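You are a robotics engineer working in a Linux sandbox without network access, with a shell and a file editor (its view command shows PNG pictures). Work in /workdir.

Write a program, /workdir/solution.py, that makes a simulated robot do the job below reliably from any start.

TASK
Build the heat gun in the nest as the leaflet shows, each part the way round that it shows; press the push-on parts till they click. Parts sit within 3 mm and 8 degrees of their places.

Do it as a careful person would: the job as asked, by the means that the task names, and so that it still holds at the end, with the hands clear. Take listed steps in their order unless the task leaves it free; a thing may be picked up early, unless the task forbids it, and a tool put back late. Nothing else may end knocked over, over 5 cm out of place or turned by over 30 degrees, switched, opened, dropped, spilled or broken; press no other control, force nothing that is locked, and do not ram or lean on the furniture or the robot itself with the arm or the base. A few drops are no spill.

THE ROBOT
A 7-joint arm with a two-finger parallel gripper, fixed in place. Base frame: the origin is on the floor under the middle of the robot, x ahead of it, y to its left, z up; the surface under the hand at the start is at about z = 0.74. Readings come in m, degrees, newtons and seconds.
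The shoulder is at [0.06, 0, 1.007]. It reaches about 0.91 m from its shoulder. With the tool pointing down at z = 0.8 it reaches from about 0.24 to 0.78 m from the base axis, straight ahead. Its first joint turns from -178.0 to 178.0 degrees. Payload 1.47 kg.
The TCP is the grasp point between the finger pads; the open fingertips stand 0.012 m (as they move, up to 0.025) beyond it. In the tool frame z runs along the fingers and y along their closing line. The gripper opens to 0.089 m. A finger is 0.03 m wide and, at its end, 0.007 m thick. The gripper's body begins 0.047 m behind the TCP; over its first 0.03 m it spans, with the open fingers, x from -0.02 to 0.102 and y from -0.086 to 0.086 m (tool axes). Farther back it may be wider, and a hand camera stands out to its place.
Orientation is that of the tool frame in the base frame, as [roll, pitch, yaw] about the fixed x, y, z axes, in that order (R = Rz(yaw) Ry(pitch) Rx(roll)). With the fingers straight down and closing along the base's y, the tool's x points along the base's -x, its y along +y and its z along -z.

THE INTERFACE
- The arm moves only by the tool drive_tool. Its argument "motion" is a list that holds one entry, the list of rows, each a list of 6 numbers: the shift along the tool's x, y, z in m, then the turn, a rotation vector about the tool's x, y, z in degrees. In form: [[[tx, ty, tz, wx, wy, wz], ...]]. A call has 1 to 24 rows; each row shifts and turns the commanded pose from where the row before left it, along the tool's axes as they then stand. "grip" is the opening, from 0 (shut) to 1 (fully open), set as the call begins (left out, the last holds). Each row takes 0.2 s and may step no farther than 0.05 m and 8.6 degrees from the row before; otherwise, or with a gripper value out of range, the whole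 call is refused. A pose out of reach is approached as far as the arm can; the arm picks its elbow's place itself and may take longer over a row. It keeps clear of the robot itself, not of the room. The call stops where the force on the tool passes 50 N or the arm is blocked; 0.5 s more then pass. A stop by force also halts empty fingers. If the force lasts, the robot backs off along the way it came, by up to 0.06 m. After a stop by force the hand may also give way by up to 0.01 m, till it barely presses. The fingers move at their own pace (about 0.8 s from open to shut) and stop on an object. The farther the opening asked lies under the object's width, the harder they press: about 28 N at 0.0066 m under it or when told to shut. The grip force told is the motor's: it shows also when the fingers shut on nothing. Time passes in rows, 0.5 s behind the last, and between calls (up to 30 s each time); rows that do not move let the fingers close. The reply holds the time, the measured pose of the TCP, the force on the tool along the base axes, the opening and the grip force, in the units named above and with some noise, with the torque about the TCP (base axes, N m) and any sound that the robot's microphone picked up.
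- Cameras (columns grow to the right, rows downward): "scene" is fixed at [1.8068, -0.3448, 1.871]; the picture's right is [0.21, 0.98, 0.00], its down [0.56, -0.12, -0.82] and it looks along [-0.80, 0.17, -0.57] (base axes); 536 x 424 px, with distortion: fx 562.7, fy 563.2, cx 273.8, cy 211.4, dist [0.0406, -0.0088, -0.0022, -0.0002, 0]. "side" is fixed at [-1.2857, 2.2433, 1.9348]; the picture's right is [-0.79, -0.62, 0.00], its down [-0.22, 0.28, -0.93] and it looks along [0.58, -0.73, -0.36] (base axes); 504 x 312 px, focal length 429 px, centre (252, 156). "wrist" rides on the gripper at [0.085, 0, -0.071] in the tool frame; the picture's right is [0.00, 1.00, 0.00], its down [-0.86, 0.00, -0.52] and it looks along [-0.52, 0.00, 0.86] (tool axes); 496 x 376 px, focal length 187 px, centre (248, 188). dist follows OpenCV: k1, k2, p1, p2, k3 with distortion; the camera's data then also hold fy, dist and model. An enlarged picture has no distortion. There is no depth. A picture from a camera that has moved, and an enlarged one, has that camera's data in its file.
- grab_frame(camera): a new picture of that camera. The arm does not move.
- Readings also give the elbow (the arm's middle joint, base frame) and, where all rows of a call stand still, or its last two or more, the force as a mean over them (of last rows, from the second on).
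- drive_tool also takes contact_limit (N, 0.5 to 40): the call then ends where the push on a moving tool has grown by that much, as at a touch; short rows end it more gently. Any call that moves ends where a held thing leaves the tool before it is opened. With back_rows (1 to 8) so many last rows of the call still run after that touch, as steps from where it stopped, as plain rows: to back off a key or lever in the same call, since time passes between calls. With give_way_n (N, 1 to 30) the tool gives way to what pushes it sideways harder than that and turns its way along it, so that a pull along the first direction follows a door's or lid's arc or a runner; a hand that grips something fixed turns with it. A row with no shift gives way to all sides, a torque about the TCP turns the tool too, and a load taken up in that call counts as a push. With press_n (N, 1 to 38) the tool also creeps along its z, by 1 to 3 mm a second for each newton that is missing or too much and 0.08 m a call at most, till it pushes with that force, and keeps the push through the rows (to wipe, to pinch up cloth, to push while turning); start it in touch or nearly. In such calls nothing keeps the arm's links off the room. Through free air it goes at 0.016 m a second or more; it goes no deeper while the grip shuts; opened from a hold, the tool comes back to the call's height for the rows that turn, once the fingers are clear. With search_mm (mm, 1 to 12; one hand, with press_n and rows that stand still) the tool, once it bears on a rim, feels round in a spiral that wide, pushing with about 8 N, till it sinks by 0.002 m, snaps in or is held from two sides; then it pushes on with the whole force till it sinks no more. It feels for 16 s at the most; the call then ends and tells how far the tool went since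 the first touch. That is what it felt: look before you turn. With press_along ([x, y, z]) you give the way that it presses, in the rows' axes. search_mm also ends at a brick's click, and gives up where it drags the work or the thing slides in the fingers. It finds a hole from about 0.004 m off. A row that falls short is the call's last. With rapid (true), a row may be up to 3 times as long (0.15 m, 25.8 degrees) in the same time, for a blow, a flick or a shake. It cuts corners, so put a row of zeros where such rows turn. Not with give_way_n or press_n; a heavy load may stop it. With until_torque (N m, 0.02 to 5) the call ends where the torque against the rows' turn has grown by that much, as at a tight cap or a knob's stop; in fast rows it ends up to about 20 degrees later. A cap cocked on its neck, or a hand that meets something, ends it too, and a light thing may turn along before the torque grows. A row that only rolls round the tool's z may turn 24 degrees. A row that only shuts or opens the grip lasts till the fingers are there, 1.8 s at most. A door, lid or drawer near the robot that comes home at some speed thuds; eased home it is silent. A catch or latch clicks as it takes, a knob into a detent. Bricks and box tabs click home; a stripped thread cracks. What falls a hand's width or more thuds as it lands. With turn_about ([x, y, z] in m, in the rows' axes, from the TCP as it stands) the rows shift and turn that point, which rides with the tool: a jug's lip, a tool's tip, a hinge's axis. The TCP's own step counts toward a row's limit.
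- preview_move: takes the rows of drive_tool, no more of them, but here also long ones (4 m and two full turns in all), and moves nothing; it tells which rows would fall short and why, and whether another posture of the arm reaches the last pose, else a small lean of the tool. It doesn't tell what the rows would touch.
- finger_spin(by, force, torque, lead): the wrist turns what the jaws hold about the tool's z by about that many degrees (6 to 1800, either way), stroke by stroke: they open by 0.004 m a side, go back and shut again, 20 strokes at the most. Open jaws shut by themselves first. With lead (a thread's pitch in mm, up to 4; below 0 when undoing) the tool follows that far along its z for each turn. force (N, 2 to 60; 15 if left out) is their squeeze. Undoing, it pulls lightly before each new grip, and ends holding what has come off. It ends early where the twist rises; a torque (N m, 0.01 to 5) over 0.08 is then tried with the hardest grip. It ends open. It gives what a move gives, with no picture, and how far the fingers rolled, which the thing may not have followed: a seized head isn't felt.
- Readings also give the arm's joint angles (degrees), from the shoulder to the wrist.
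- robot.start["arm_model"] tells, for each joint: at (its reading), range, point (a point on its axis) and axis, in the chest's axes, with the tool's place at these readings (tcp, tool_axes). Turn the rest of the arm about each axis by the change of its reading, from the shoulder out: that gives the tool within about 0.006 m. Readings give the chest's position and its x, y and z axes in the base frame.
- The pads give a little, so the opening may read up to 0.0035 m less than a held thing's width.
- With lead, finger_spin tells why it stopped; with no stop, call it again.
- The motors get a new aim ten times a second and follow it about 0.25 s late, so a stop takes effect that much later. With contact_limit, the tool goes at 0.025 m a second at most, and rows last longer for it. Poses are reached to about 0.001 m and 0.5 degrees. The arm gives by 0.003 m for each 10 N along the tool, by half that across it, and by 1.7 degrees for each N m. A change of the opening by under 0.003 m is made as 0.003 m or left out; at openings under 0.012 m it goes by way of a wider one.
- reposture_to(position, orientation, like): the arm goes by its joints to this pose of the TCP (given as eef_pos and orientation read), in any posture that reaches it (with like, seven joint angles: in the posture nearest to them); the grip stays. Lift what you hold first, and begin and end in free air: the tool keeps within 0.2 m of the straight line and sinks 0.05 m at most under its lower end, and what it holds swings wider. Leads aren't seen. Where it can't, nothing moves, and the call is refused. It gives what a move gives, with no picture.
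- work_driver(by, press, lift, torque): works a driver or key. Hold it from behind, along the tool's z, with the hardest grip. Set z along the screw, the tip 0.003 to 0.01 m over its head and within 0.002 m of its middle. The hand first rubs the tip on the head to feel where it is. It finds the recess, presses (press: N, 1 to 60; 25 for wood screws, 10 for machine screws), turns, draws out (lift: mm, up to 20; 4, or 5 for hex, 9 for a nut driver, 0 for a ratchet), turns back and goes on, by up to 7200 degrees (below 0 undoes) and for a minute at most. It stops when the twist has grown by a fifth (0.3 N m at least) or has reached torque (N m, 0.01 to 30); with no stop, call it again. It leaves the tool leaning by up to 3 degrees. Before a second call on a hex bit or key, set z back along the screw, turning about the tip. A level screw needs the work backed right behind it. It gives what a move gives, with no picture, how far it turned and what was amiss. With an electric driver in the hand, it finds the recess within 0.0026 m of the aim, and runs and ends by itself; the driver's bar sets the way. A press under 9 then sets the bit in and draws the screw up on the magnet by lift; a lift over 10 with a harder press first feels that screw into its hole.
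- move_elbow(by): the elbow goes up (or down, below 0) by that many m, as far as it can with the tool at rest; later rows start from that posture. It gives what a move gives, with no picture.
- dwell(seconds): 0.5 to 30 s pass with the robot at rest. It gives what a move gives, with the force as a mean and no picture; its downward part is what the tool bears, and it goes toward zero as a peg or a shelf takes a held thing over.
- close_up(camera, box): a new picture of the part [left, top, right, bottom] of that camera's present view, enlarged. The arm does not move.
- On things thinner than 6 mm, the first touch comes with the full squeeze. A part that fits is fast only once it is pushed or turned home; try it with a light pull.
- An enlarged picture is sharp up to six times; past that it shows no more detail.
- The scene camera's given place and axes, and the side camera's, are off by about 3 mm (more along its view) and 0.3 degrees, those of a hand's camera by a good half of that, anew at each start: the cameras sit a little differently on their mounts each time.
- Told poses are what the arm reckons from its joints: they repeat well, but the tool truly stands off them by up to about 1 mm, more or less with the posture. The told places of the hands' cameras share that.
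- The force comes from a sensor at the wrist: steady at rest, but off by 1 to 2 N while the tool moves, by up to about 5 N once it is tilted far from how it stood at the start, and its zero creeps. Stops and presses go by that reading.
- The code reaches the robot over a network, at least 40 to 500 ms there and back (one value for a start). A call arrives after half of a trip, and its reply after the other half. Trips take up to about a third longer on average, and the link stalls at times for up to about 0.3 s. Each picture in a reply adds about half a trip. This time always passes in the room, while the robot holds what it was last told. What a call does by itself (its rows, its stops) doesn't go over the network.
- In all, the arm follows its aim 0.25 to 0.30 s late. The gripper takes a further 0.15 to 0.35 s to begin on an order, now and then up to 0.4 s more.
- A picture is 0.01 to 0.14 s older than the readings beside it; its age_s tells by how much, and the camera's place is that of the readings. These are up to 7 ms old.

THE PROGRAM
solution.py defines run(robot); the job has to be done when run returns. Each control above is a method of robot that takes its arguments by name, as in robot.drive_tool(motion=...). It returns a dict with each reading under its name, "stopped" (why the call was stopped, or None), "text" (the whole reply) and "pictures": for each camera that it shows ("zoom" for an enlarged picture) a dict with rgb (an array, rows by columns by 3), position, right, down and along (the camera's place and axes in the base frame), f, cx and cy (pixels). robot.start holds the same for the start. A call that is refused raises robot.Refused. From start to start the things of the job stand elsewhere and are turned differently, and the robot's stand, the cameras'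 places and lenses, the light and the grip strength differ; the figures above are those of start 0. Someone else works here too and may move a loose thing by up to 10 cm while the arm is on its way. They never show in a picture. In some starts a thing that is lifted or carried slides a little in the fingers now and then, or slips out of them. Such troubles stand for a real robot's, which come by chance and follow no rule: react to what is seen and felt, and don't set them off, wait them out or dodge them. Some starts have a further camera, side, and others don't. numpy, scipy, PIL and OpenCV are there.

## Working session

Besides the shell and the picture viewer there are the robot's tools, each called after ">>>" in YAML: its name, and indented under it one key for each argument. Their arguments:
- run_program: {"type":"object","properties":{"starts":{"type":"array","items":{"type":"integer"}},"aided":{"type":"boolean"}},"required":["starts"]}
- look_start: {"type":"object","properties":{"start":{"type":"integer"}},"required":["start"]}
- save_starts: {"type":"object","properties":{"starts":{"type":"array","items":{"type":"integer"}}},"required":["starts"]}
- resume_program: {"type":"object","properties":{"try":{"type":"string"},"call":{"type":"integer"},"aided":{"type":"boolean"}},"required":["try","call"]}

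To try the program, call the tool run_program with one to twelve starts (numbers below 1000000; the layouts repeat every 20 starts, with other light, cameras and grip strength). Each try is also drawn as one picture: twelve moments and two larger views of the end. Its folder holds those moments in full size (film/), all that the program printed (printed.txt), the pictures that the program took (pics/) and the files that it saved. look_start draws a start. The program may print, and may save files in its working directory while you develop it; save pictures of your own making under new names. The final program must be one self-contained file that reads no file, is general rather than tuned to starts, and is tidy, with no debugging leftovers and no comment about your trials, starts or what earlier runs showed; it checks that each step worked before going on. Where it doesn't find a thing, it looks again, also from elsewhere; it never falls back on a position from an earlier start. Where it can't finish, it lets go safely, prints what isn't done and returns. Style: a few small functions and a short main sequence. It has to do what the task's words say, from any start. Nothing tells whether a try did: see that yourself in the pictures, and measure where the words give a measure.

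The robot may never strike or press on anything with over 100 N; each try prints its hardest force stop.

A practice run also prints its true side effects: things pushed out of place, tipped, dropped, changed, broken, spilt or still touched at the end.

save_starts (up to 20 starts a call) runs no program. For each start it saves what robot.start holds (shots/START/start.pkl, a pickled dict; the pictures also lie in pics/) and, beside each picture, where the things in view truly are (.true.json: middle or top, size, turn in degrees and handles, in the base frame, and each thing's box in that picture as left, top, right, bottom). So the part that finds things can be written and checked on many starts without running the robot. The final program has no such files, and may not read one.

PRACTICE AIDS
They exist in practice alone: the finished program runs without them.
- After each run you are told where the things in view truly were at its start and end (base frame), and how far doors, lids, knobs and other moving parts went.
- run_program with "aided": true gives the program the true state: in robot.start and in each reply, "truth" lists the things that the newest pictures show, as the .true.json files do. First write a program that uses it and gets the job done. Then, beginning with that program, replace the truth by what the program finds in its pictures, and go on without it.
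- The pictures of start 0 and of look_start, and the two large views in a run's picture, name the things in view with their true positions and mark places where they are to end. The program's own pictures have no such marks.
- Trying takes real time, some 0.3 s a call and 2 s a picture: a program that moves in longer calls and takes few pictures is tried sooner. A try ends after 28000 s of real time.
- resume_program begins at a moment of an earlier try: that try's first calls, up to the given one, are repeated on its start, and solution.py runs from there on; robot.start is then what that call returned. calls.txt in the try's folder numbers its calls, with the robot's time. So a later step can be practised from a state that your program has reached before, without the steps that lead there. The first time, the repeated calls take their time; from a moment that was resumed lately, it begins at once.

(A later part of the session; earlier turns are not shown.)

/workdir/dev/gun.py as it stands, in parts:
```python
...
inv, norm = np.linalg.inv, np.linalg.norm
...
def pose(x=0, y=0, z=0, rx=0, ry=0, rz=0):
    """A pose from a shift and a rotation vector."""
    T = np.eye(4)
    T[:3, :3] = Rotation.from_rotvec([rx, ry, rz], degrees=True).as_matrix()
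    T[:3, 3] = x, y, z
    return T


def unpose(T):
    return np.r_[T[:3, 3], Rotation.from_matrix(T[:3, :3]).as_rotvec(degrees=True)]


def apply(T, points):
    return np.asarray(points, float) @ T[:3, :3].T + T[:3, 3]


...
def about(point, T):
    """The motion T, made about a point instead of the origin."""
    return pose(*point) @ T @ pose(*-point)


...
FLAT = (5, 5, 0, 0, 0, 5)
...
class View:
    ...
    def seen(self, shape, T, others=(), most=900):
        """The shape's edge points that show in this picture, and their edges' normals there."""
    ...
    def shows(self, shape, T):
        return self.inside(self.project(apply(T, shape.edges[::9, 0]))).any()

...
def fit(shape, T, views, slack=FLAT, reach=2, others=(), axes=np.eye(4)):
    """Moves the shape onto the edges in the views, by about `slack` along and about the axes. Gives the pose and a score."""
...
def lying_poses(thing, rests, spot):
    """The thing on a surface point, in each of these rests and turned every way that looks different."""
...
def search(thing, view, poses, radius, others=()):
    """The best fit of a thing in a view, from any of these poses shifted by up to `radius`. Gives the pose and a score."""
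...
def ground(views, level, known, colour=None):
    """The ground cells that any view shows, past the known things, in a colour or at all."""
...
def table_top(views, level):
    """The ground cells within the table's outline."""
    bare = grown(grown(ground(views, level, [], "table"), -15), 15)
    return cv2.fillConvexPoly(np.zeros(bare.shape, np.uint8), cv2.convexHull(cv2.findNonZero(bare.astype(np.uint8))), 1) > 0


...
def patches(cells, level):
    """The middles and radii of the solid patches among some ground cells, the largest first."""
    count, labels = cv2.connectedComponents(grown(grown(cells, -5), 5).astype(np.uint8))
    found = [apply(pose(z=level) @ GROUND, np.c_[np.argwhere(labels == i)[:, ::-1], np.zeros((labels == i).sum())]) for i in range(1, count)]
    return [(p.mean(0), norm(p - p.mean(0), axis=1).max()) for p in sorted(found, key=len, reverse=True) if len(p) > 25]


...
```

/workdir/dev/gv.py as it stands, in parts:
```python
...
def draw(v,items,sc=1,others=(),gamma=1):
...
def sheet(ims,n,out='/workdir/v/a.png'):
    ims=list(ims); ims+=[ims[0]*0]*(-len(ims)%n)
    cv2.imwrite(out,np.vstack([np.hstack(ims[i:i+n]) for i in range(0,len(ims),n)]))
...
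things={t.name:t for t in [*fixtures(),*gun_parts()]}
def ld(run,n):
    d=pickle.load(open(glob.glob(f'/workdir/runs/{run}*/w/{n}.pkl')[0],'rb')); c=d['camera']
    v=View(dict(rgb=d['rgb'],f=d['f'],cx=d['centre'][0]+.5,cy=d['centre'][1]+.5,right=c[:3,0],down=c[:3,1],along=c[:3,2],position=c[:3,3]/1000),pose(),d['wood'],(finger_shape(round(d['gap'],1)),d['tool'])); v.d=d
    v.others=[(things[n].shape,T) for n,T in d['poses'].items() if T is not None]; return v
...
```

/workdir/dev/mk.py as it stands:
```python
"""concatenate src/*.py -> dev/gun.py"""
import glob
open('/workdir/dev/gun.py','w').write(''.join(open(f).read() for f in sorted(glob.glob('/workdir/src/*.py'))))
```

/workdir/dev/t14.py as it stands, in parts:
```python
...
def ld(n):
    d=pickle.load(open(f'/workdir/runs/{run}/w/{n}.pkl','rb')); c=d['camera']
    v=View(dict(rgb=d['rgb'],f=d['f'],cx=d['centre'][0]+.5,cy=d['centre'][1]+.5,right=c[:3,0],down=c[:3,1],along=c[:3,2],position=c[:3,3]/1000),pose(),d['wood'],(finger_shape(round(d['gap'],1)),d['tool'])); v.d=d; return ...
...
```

```bash
cd /workdir; cut -c1-330 runs/031_start0/log.txt | grep -v '^#'
```

```text
start [28 -2 -0 102 0 80 -152] [96 19 1302] [474.2 217.5 1070.5] 0.0
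at 400 70 [42 -9 27 138 5 51 -44] [44 18 1304] [196.3 375.9 899.3] 7.0
  elbow [42 -9 27 138 5 51 -44] [44 18 1304] [196.3 375.9 899.3] 8.1
      None time: 8.1 | eef_pos: [0.1963, 0.3759, 0.8993] | orientation: [179.9, 0.1, 110.0] | contact_force: [0.0, 0. 1.3039] | out of reach, approached as far as the arm can: row 1 | chest position: [-0.0, 0.0, 1.007] | chest axes: [[1.0, 0.0, 0.0], [0.0, 1.0, 0.0], [0.0, 0.0, 1.0]]
at 330 -40 [-17 -24 -22 150 -11 53 -31] [-16 3 1295] [313.8 -211.8 899.4] 16.7
  elbow [-17 -24 -22 150 -11 53 -31] [-16 3 1295] [313.9 -211.7 899.4] 17.8
      None time: 17.8 | eef_pos: [0.3139, -0.2117, 0.8994] | orientation: [180.0, 0.2, 0.2] | contact_force: [0.1, 0. 1.2951] | out of reach, approached as far as the arm can: row 1 | chest position: [-0.0, 0.0, 1.007] | chest axes: [[1.0, 0.0, 0.0], [0.0, 1.0, 0.0], [0.0, 0.0, 1.0]]
at 500 60 [37 11 24 116 -6 54 -36] [129 78 1286] [311.1 433.2 900.4] 26.0
  elbow [37 11 24 116 -6 54 -36] [128 78 1286] [311.3 433.0 900.5] 27.1
      None time: 27.1 | eef_pos: [0.3113, 0.433, 0.9005] | orientation: [179.7, 0.0, 99.8] | contact_force: [0.1, 0.0  1.286] | out of reach, approached as far as the arm can: row 1 | chest position: [-0.0, 0.0, 1.007] | chest axes: [[1.0, 0.0, 0.0], [0.0, 1.0, 0.0], [0.0, 0.0, 1.0]]
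at 520 -60 [-30 16 -33 112 10 56 -47] [152 -85 1277] [320.5 -450.0 900.0] 36.3
  elbow [-30 16 -33 112 10 56 -47] [152 -85 1277] [320.6 -449.9 900.1] 37.4
      None time: 37.4 | eef_pos: [0.3206, -0.4499, 0.9001] | orientation: [179.8, 0.0, -19.8] | contact_force: [-0.1,  1.277] | out of reach, approached as far as the arm can: row 1 | chest position: [-0.0, 0.0, 1.007] | chest axes: [[1.0, 0.0, 0.0], [0.0, 1.0, 0.0], [0.0, 0.0, 1.0]]
at 260 50 [36 -41 14 162 11 58 -49] [-73 -79 1261] [227.9 198.4 900.1] 46.2
  elbow [35 -41 14 162 11 58 -49] [-73 -79 1261] [228.0 198.4 900.1] 47.3
      None time: 47.3 | eef_pos: [0.228, 0.1984, 0.9001] | orientation: [179.8, -0.2, 89.8] | contact_force: [0.0, 0. 1.2609] | out of reach, approached as far as the arm can: row 1 | chest position: [-0.0, 0.0, 1.007] | chest axes: [[1.0, 0.0, 0.0], [0.0, 1.0, 0.0], [0.0, 0.0, 1.0]]
at 450 -50 [-21 1 -29 128 1 51 -41] [98 -42 1299] [349.2 -344.0 900.1] 55.5
  elbow [-21 1 -29 128 1 51 -41] [98 -42 1299] [349.2 -343.9 900.0] 56.5
      None time: 56.5 | eef_pos: [0.3492, -0.3439, 0.9] | orientation: [-180.0, -0.3, -9.9] | contact_force: [0.1, 0.  1.299] | out of reach, approached as far as the arm can: row 1 | chest position: [-0.0, 0.0, 1.007] | chest axes: [[1.0, 0.0, 0.0], [0.0, 1.0, 0.0], [0.0, 0.0, 1.0]]
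at 400 70 [39 -10 31 138 6 51 -45] [39 17 1303] [196.8 374.8 900.7] 65.8
at 260 -40 [-24 -41 -16 162 -12 59 -30] [-85 49 1262] [259.8 -167.0 900.3] 74.6
at 500 60 [34 11 27 116 -6 54 -36] [130 77 1286] [311.0 432.7 900.4] 82.8
at 260 -60 [-38 -43 -22 162 -18 60 -25] [-82 84 1255] [189.0 -224.3 900.1] 92.1
at 400 50 [30 -9 20 138 4 51 -43] [55 18 1304] [317.1 306.8 900.1] 100.9
repost [42 -8 8 138 1 51 -41] [62 12 1304] [316.9 306.8 900.4] 102.2
time: 102.2
eef_pos: [0.3169, 0.3068, 0.9004]
orientation: [179.9, 0.2, 90.1]
contact_force: [0.0, -0.2, 0.2]
torque: [0.03, 0.0, 0.0]
finger_gap: 0.0888
grasp_force: 0.1
joint angles: [41.9, -8.3, 8.1, 137.5, 1.3, 50.8, -41.0]
elbow: [0.062, 0.0119, 1.3041]
chest position: [-0.0, 0.0, 1.007]
chest axes: [[1.0, 0.0, 0.0], [0.0, 1.0, 0.0], [0.0, 0.0, 1.0]]
```

```bash
cd /workdir; python -c "
import cv2,numpy as np
ims=[cv2.imread(f'v/leaf{i}.png') for i in range(4)]
print([i.shape for i in ims])
"
```

```text
[(1504, 1984, 3), (1504, 1984, 3), (1504, 1984, 3), (1504, 1984, 3)]
```

View /workdir/v/leaf0.png

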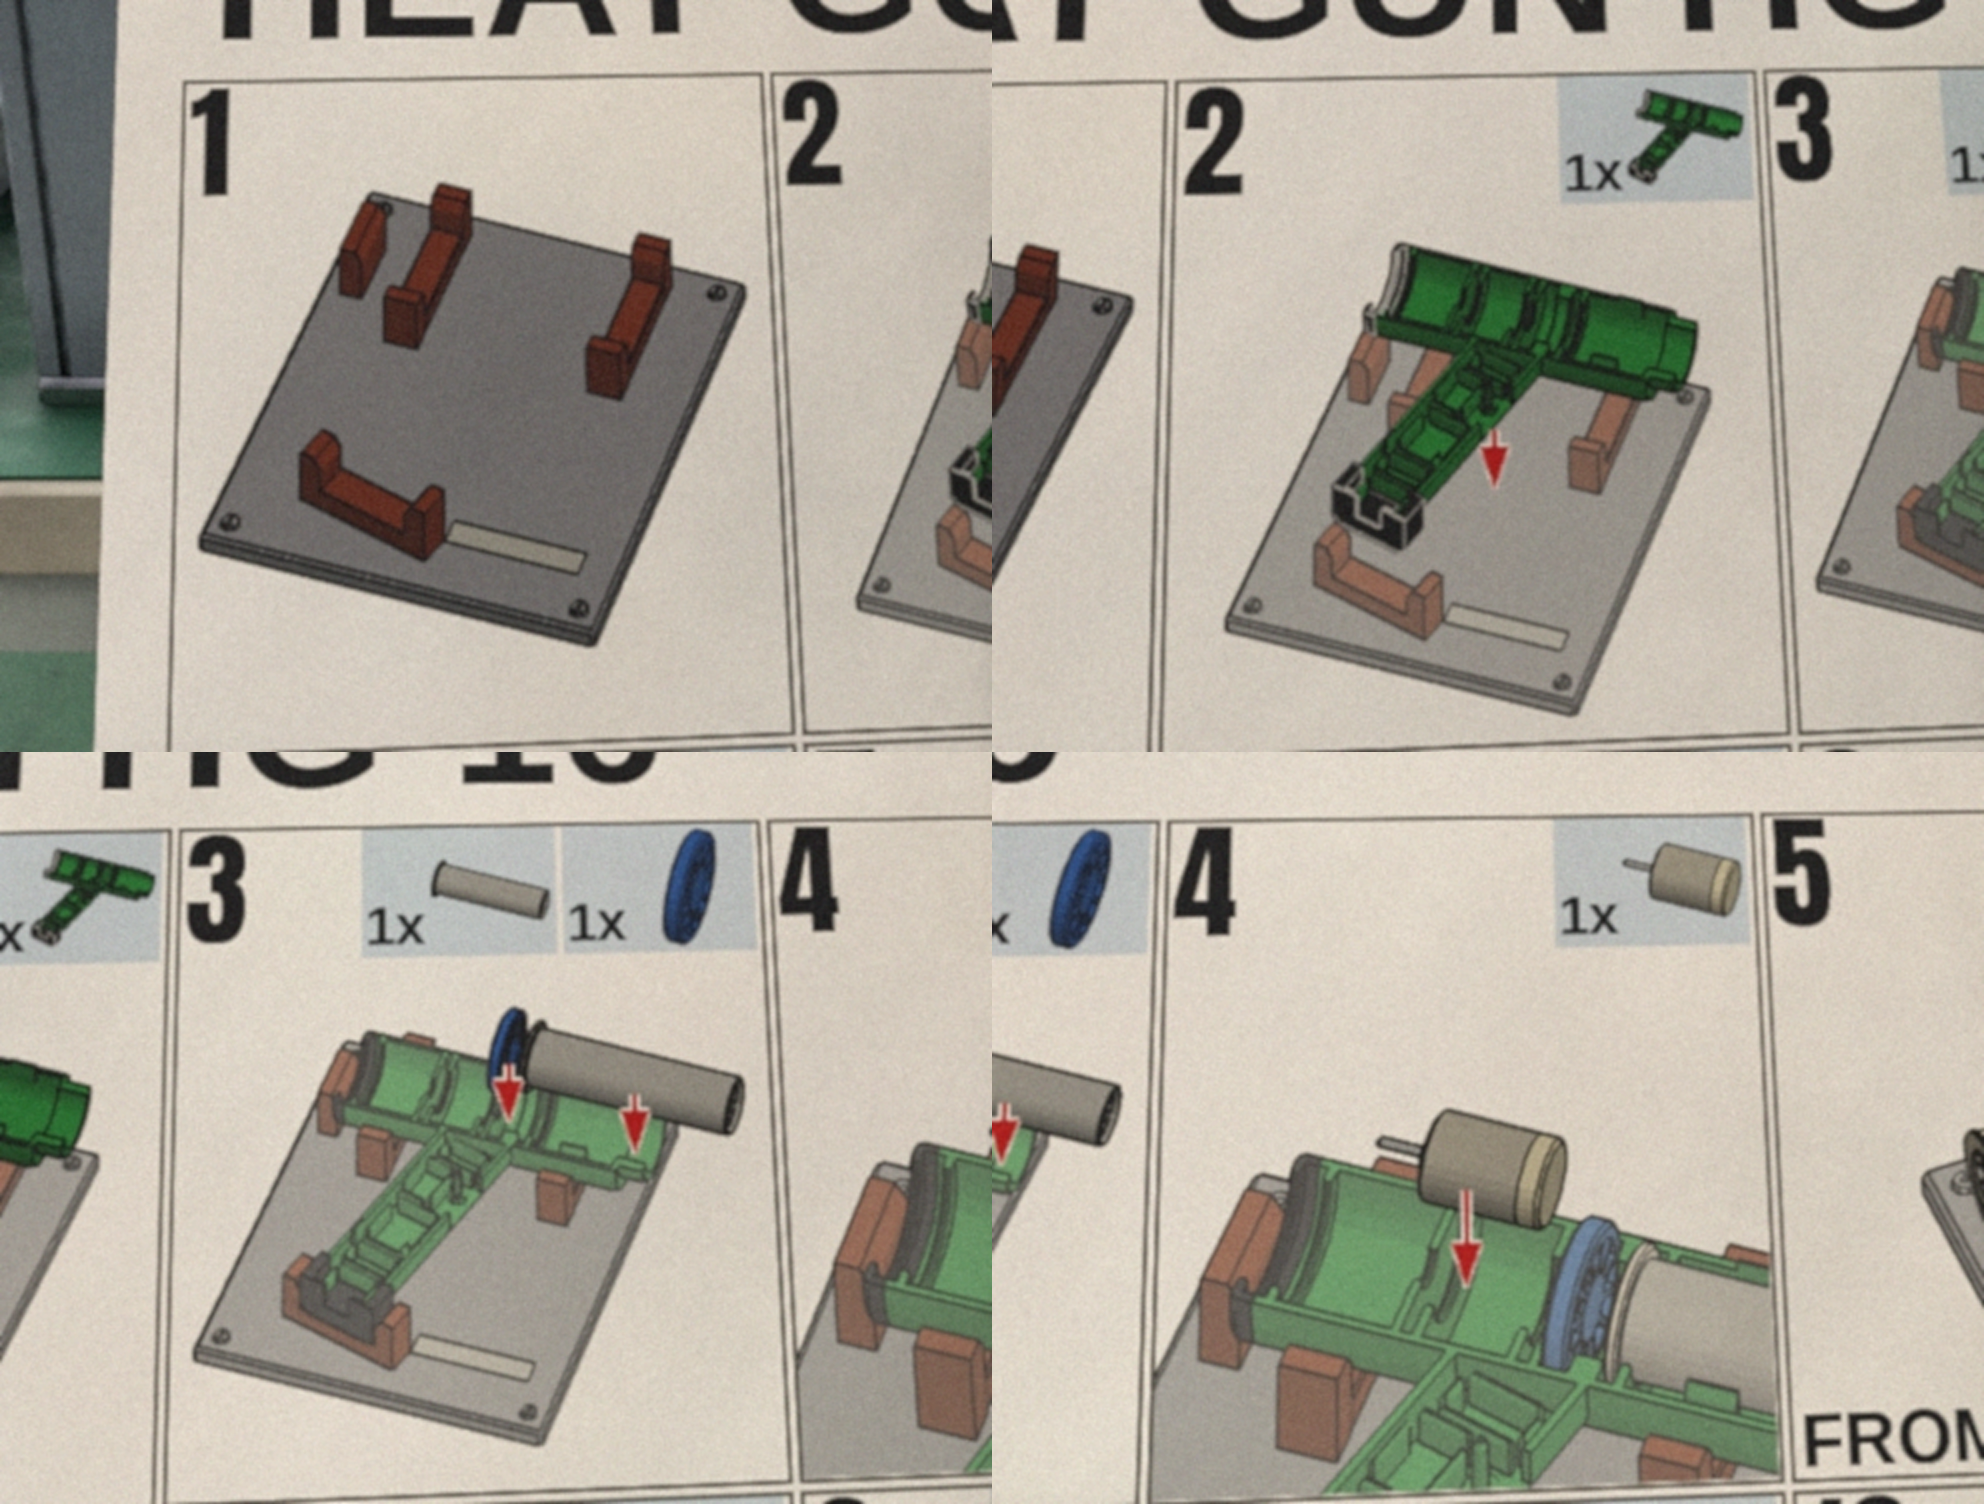

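View /workdir/v/leaf1.png

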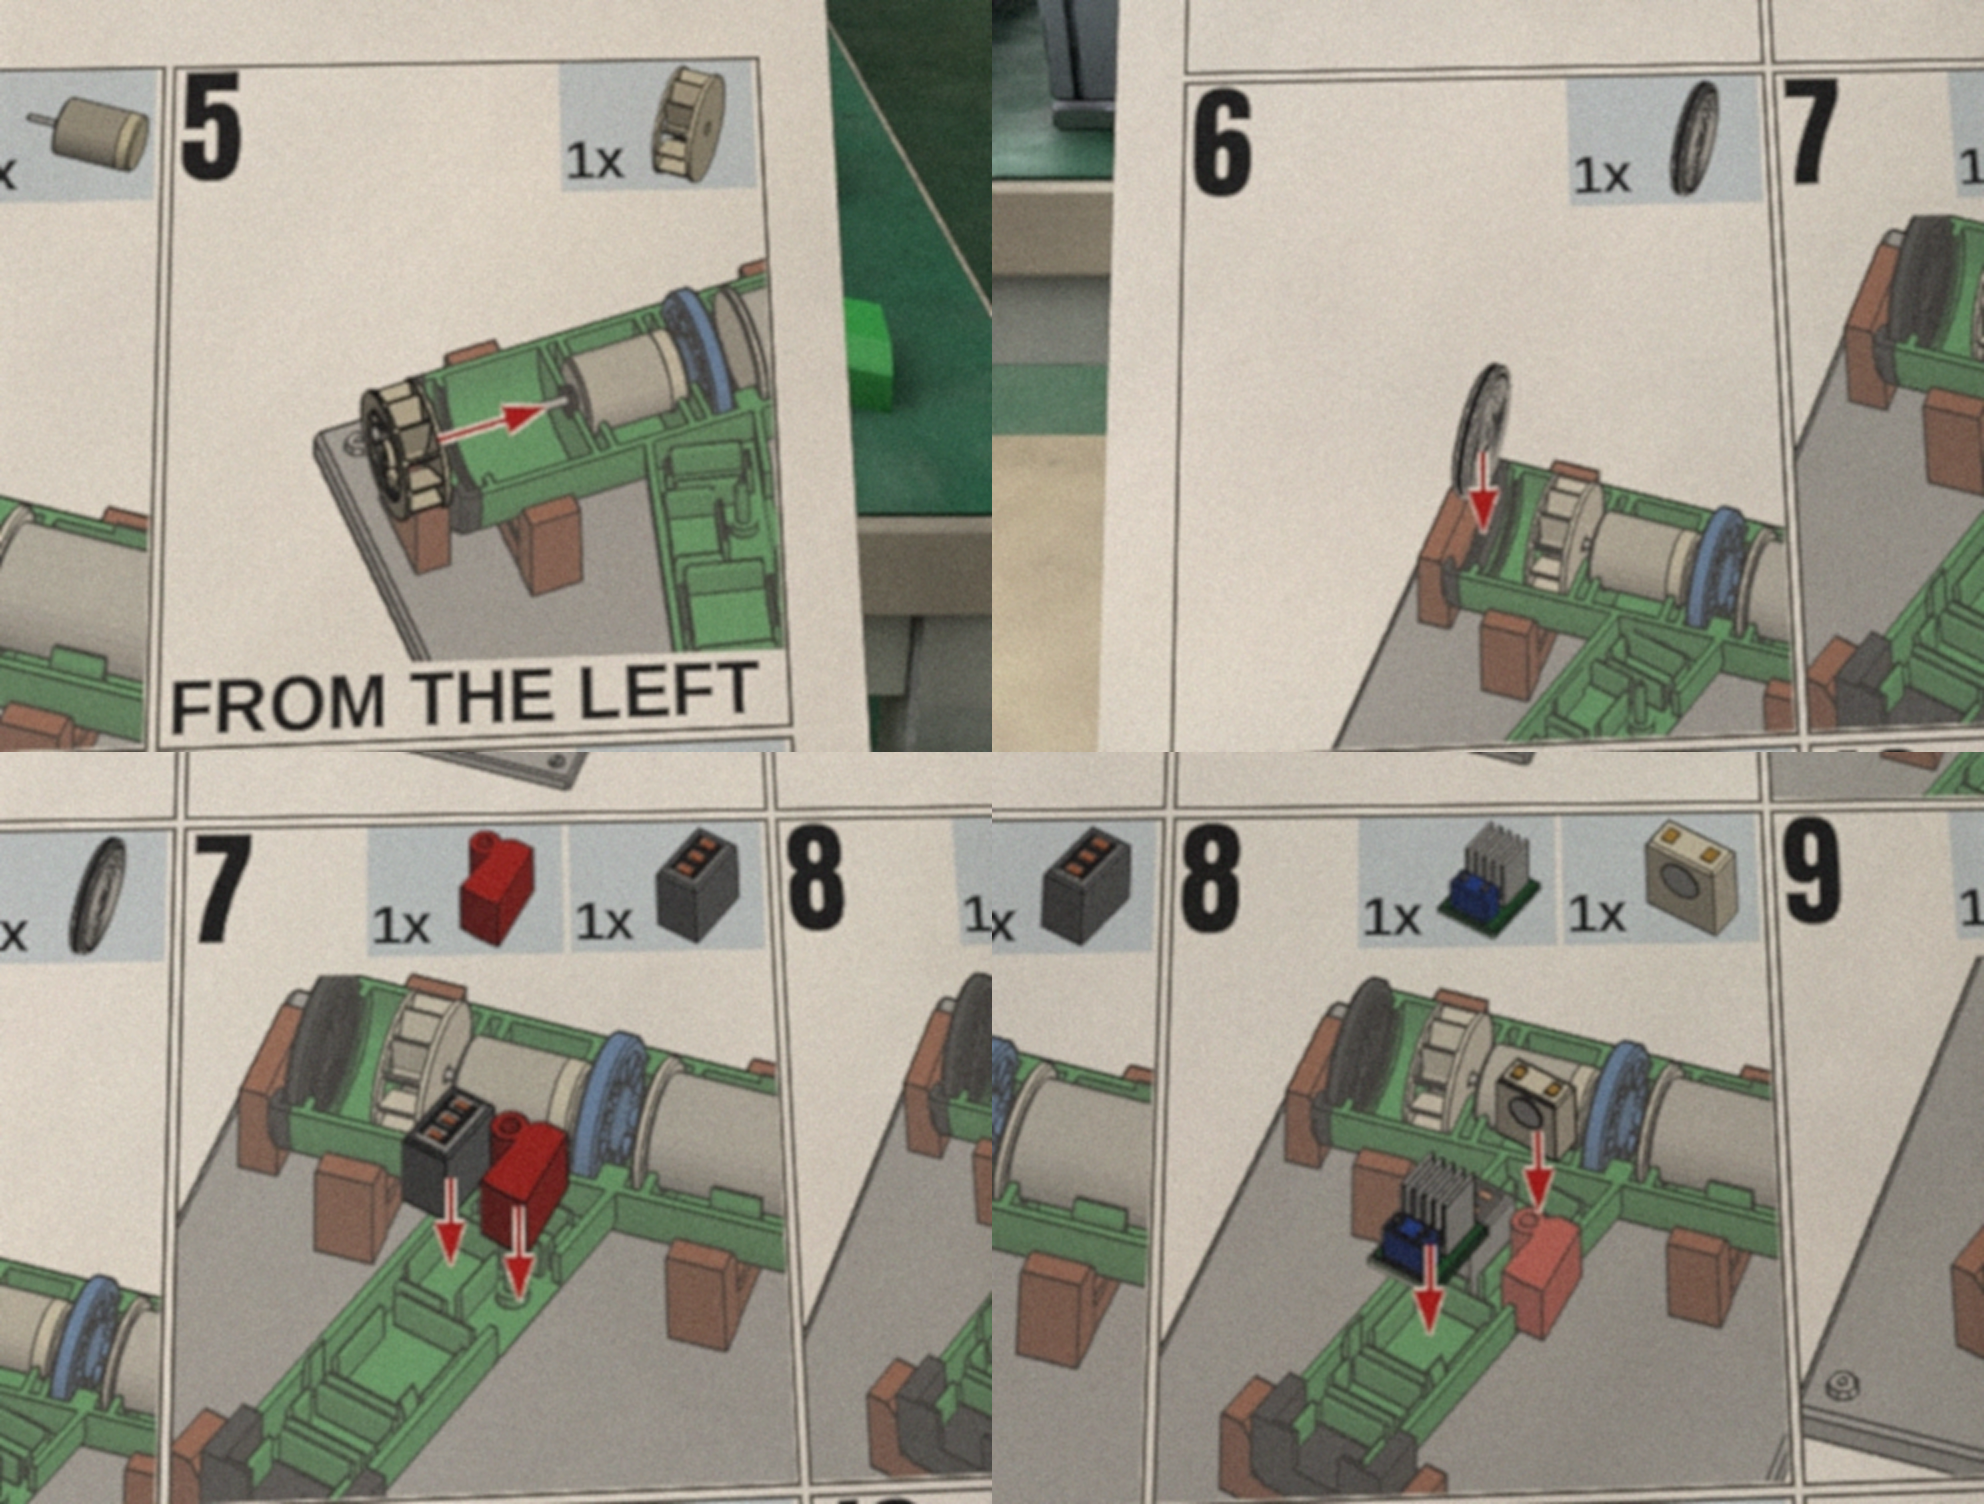

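```bash
cd /workdir; dev/lg 028_start0 'search (fan|leaf)|fit leaflet' 160 | head -20; dev/lg 028_start2 'search fan|fit leaflet' 160 | head; grep -n "^ *search" runs/028_start0/log.txt | awk '{print}' | sed -n '1,200p' | awk '{$1="";print}' | cut -c1-60 | tr '\n' ';' | cut -c1-5000
```

```text
search leaflet 18 0.59 [828.8 -25.1 902.6]
fit leaflet [15, 16, 20, 21] [0.89 0.65 0.00 0.00 0.00 0.49] score 0.32 [0.29 0.27 0.34 0.23]
fit leaflet [9, 10, 14, 15] [3.91 -2.63 0.00 0.00 0.00 1.38] score 0.04 [0.03 0.04 0.03 0.04]
search leaflet 23 0.30 [577.2 -135.6 902.6]
fit leaflet [16, 19, 20, 21] [-0.73 13.79 0.00 0.00 0.00 0.01] score 0.26 [0.23 0.11 0.16 0.32]
search leaflet 23 0.35 [572.8 -51.9 902.6]
fit leaflet [15, 16, 19, 20] [-0.74 13.42 0.00 -0.00 0.00 -0.04] score 0.24 [0.15 0.29 0.11 0.20]
search leaflet 48 0.66 [829.1 -21.2 902.6]
fit leaflet [50, 51, 55, 56] [-1.05 -1.31 0.00 0.00 -0.00 0.00] score 0.71 [0.77 0.81 0.67 0.49]
fit leaflet [44, 45, 46, 49] [-1.35 2.84 -0.00 -0.00 -0.00 0.44] score 0.11 [0.01 0.11 0.10 0.09]
search leaflet 58 0.73 [111.2 240.6 902.6]
search fan wheel 97 0.31 [396.1 -371.9 762.4]
search fan wheel 103 0.83 [317.7 -189.3 748.4]
search fan wheel 105 0.36 [501.4 -152.5 762.4]
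search fan wheel 115 0.31 [373.7 480.2 762.4]
  search fan wheel 273 0.47 [513.8 99.6 803.0]
  search fan wheel 286 0.50 [515.0 99.5 802.7]
  search fan wheel 299 0.47 [514.9 99.6 802.6]
fit leaflet [10, 11, 16] [-3.36 -4.37 -0.00 -0.00 -0.00 0.09] score 0.51 [0.13 0.54 0.46]
fit leaflet [11, 16] [-1.49 -2.52 -0.00 -0.00 0.00 -0.61] score 0.20 [0.19 0.20]
fit leaflet [14, 15, 16, 19] [1.15 -2.84 0.00 -0.00 -0.00 -0.07] score 0.10 [0.10 0.08 0.06 0.22]
fit leaflet [14, 15, 16, 19] [-2.40 -0.50 -0.00 0.00 0.00 1.18] score 0.12 [0.13 0.14 0.15 0.06]
search fan wheel 62 0.85 [747.0 -26.3 747.3]
  search fan wheel 246 0.85 [475.9 41.7 747.3]
 leaflet 18 0.59 [828.8 -25.1 902.6]; leaflet 23 0.30 [577.2 -135.6 902.6]; leaflet 23 0.35 [572.8 -51.9 902.6]; nest 13 0.59 [449.4 67.6 750.1]; nest 13 0.59 [449.4 67.6 750.1]; nest 18 0.62 [448.8 70.7 750.1]; lower half 23 0.43 [503.2 -131.1 752.9]; lower half 13 0.33 [523.7 366.5 752.9]; upper half 13 0.59 [504.2 366.9 756.6]; full rack 23 0.54 [569.7 -360.2 762.3]; leaflet 48 0.66 [829.1 -21.2 902.6]; leaflet 58 0.73 [111.2 240.6 902.6]; switch 95 0.40 [450.7 -504.7 753.0]; cutout 95 0.40 [452.1 -506.2 752.0]; inlet 95 0.47 [462.4 -502.7 748.6]; nozzle 95 0.56 [451.1 -511.3 757.6]; motor 97 0.36 [409.8 -358.2 753.9]; fan wheel 97 0.31 [396.1 -371.9 762.4]; switch 97 0.51 [381.7 -373.1 748.0]; cutout 97 0.43 [418.9 -357.9 746.0]; inlet 97 0.54 [417.7 -358.8 748.6]; grip pad 97 0.77 [398.5 -366.8 744.0]; motor 99 0.61 [318.6 -278.6 763.3]; switch 99 0.30 [323.1 -283.2 753.0]; cutout 99 0.32 [323.4 -280.7 752.0]; inlet 99 0.31 [315.1 -275.1 748.6]; knob 101 0.70 [385.2 -267.9 745.1]; motor 103 0.48 [317.3 -189.0 763.3]; fan wheel 103 0.83 [317.7 -189.3 748.4]; switch 103 0.31 [307.5 -195.9 753.0]; cutout 103 0.33 [311.0 -199.8 752.0]; inlet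 103 0.33 [305.7 -193.3 748.6]; fan wheel 105 0.36 [501.4 -152.5 762.4]; trigger 107 0.70 [283.3 51.6 751.6]; switch 107 0.36 [282.7 52.4 748.0]; cutout 107 0.37 [277.9 51.9 746.0]; inlet 107 0.40 [279.0 51.1 748.6]; knob 107 0.37 [289.0 48.7 751.0]; switch 109 0.57 [441.8 199.3 753.0]; cutout 109 0.45 [438.4 207.1 746.0]; inlet 109 0.79 [441.0 202.0 750.4]; switch 111 0.41 [481.6 226.0 748.0]; cutout 111 0.77 [484.4 225.2 749.8]; inlet 111 0.49 [482.0 225.6 750.4]; motor 113 0.31 [298.5 212.5 753.9]; switch 113 0.54 [297.0 218.3 749.6]; board 113 0.67 [299.3 216.6 752.2]; cutout 113 0.54 [295.9 220.5 749.8]; inlet 113 0.63 [301.8 219.5 748.6]; fan wheel 115 0.31 [373.7 480.2 762.4]; switch 115 0.61 [373.5 494.4 758.6]; cutout 115 0.43 [372.7 495.3 749.8]; inlet 115 0.43 [374.3 494.4 750.4]; switch 117 0.30 [271.2 429.9 753.0]; inlet 117 0.44 [276.2 428.9 750.4]; capacitor 117 0.77 [276.2 431.5 749.7]; search fan wheel 273 0.47 [513.8 99.6 803.0]; search fan wheel 286 0.50 [515.0 99.5 802.7]; search fan wheel 299 0.47 [514.9 99.6 802.6];
```

```bash
cd /workdir; cat > dev/t16.py <<'E'
from gv import *
for run,n,name,xy in [('028_start0',103,'fan wheel',(317.7,-189.3)),('028_start0',109,'inlet',(441,202)),('028_start0',111,'cutout',(484,225)),('028_start0',117,'capacitor',(276,431)),('028_start0',115,'switch',(373,494)),('028_start0',101,'knob',(385,-268)),('028_start0',97,'grip pad',(398,-367)),('028_start0',107,'trigger',(283,51)),('028_start0',113,'board',(299,216)),('028_start0',95,'nozzle',(451,-511)),('028_start0',99,'motor',(318,-278))]:
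    v=ld(run,n); p=things[name]; spot=np.r_[xy,740.]; out=[]; t=time.time()
    for r in p.rests:
        T,s=search(p,v,list(lying_poses(p,[r],spot)),25,v.others)
        N=0 if T is None else len(v.seen(p.shape,T,v.others,most=9999)[0]); out.append(f'{r[2,:3].round(1)} {s:.2f} {N} {s*N**.5:.1f}')
    print(name,f'{time.time()-t:.1f}s',' | '.join(out))
E
cd dev; python t16.py
```

```text
fan wheel 0.9s [0. 0. 1.] 0.82 560 19.3 | [1. 0. 0.] 0.23 777 6.4 | [ 0.  0. -1.] 0.83 304 14.5
inlet 2.3s [0. 0. 1.] 0.69 142 8.2 | [1. 0. 0.] 0.50 72 4.3 | [-1.  0.  0.] 0.50 72 4.3 | [0. 1. 0.] 0.42 90 4.0 | [ 0. -1.  0.] 0.42 92 4.0 | [-0.  0. -1.] 0.79 54 5.8
cutout 1.4s [0. 0. 1.] 0.60 112 6.4 | [1. 0. 0.] 0.58 63 4.6 | [0. 1. 0.] 0.31 84 2.8 | [-0.  0. -1.] 0.77 48 5.3
capacitor 1.3s [0. 0. 1.] 0.69 98 6.9 | [1. 0. 0.] 0.57 60 4.4 | [0. 1. 0.] 0.44 88 4.2 | [ 0.  0. -1.] 0.77 50 5.5
switch 1.5s [0. 0. 1.] 0.62 178 8.3 | [1. 0. 0.] 0.37 101 3.7 | [0. 1. 0.] 0.49 77 4.3 | [ 0.  0. -1.] 0.55 54 4.1
knob 0.7s [0. 0. 1.] 0.63 64 5.1 | [1. 0. 0.] 0.35 57 2.6 | [ 0.  0. -1.] 0.70 32 4.0
grip pad 1.0s [0. 0. 1.] 0.58 224 8.6 | [1. 0. 0.] 0.32 138 3.8 | [ 0.  0. -1.] 0.77 114 8.3
trigger 2.4s [-0. -0.  1.] 0.70 109 7.3 | [0.9 0.4 0. ] 0.34 116 3.7 | [-1.  -0.2  0. ] 0.34 110 3.5 | [0.1 1.  0. ] 0.25 109 2.6 | [ 0. -1.  0.] 0.30 87 2.8 | [-0. -0. -1.] 0.39 110 4.1
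board 2.8s [0. 0. 1.] 0.67 310 11.8 | [ 1.   0.  -0.2] 0.24 170 3.1 | [-1.   0.  -0.2] 0.23 167 2.9 | [ 0.   1.  -0.1] 0.47 324 8.5 | [ 0.  -1.  -0.1] 0.37 177 4.9 | [ 0.  0. -1.] 0.50 76 4.3
nozzle 0.6s [ 0.9  0.  -0.4] 0.56 268 9.2 | [0. 0. 1.] 0.26 118 2.8
motor 0.6s [0. 0. 1.] 0.61 160 7.8 | [1. 0. 0.] 0.23 177 3.1
```

```bash
cd /workdir; cat > dev/t17.py <<'E'
from gv import *
import os
run='028_start0'; ns=sorted(int(f[:-4]) for f in os.listdir(f'/workdir/runs/{run}/w'))[:28]
wood=ld(run,60).wood
vs=[ld(run,n) for n in ns]
for v in vs: v.wood=wood
wide=vs[::4]; tiles=[v for i,v in enumerate(vs) if i%4]; print(ns)
L=things['leaflet']; top=table_top(tiles,740)
for spot,r in patches(ground(tiles,740,[],'plain')&top,740)[:4]:
    view=min(wide,key=lambda v:norm(v.eye-spot)); T,s=search(L,view,list(lying_poses(L,L.rests[:1],spot)),.9*L.shape.radius)
    if T is None: continue
    ts=[t for t in tiles if t.shows(L.shape,T)]
    print(spot,r,s,len(view.seen(L.shape,T)[0]),unpose(T))
    for sl in FLAT,(15,15,0,0,0,5),(10,10,3,.5,.5,5):
      for reach in 3,5,10:
        U,s=fit(L.shape,T,ts,sl,reach); print('  ',sl,reach,round(s,2),unpose(U))
    if abs(T[0,3]-730)<50: sheet([draw(t,[(L.shape,fit(L.shape,T,ts,FLAT,5)[0])]) for t in ts[:6]],3)
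E
cd dev; python t17.py | cut -c1-120 | head -22
```

```text
[3, 4, 5, 6, 8, 9, 10, 11, 13, 14, 15, 16, 18, 19, 20, 21, 23, 24, 25, 26, 28, 29, 30, 31, 33, 34, 35, 36]
[826.51  -1.1  740.  ] 290.56291550860385 0.5856048641963314 150 [700.32 -31.74 740.     0.    -0.     2.95]
   (5, 5, 0, 0, 0, 5) 3 0.35 [700.9  -30.11 740.     0.    -0.     3.72]
   (5, 5, 0, 0, 0, 5) 5 0.32 [701.27 -32.19 740.     0.    -0.     3.44]
   (5, 5, 0, 0, 0, 5) 10 0.52 [699.96 -34.34 740.     0.    -0.     3.11]
   (15, 15, 0, 0, 0, 5) 3 0.35 [700.89 -30.1  740.     0.    -0.     3.72]
   (15, 15, 0, 0, 0, 5) 5 0.33 [701.21 -32.41 740.     0.    -0.     3.42]
   (15, 15, 0, 0, 0, 5) 10 0.52 [699.96 -34.35 740.     0.    -0.     3.11]
   (10, 10, 3, 0.5, 0.5, 5) 3 0.28 [702.52 -38.79 737.13   1.64   0.81   3.1 ]
   (10, 10, 3, 0.5, 0.5, 5) 5 0.29 [702.4  -38.82 737.97   1.49   0.81   3.17]
   (10, 10, 3, 0.5, 0.5, 5) 10 0.31 [702.42 -38.54 738.67   1.29  -0.08   3.22]
[437.37  67.42 740.  ] 168.59413911723735 0.1580942239456661 122 [373.96 165.35 740.    -0.     0.    21.35]
   (5, 5, 0, 0, 0, 5) 3 0.04 [374.7  166.07 740.    -0.     0.    22.62]
   (5, 5, 0, 0, 0, 5) 5 0.04 [379.04 159.85 740.     0.     0.    22.73]
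   (5, 5, 0, 0, 0, 5) 10 0.05 [385.68 159.13 740.     0.     0.    23.  ]
   (15, 15, 0, 0, 0, 5) 3 0.04 [374.62 166.31 740.    -0.     0.    22.62]
   (15, 15, 0, 0, 0, 5) 5 0.04 [378.99 159.85 740.     0.     0.    22.66]
   (15, 15, 0, 0, 0, 5) 10 0.05 [387.64 156.17 740.    -0.    -0.    22.35]
   (10, 10, 3, 0.5, 0.5, 5) 3 0.04 [377.15 161.6  739.63  -0.84  -0.34  22.54]
   (10, 10, 3, 0.5, 0.5, 5) 5 0.04 [382.48 159.65 737.53  -0.1   -0.94  22.85]
   (10, 10, 3, 0.5, 0.5, 5) 10 0.05 [387.35 160.41 736.     0.77  -1.17  22.29]
[ 606.58 -374.58  740.  ] 74.91933403234063 0.3042111466199133 190 [ 705.67 -128.73  740.     -0.      0.   -176.95]
```

```bash
cd /workdir; cat > dev/t18.py <<'E'
from gv import *
import re
for run in ['028_start0','028_start2','027_start0','027_start2','012_start15']:
    try: L=open(f'/workdir/runs/{run}/log.txt').read()
    except: continue
    for name in 'inlet','board','trigger':
        best=sorted([(float(m[2]),int(m[1]),np.array(m[3].split(),float)) for m in re.finditer(rf'search {name} (\d+) ([\d.]+) \[(.*)\]',L)],key=lambda e:-e[0])[:1]
        for s,n,c in best:
            v=ld(run,n); p=things[name]; c[2]=740
            T,s=search(p,v,list(lying_poses(p,p.rests[:1],c)),25,v.others)
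            U,s2=fit(p.shape,about(apply(T,p.shape.centre),pose(rz=180))@T,[v],FLAT,1.5,v.others); print(run,name,n,round(s,2),round(s2,2))
        for m in re.finditer(rf'fit {name} \[(\d+), (\d+)\]',L):
            vs=[ld(run,int(m[i])) for i in (1,2)]; T=vs[1].d['poses'][name]; p=things[name]
            print('   ',m[1],[round(fit(p.shape,T@pose(rz=a),vs,(3,3,1,.5,.5,5),1.5,vs[1].others)[1],2) for a in (0,180)])
E
cd dev; python t18.py
```

```text
028_start0 inlet 109 0.69 0.53
028_start0 board 113 0.46 0.67
028_start0 trigger 107 0.7 0.11
028_start2 inlet 76 0.69 0.53
    463 [np.float64(0.73), np.float64(0.63)]
    482 [np.float64(0.69), np.float64(0.57)]
028_start2 board 82 0.69 0.48
    414 [np.float64(0.71), np.float64(0.44)]
    438 [np.float64(0.72), np.float64(0.43)]
028_start2 trigger 84 0.71 0.2
    370 [np.float64(0.71), np.float64(0.28)]
    387 [np.float64(0.64), np.float64(0.33)]
```

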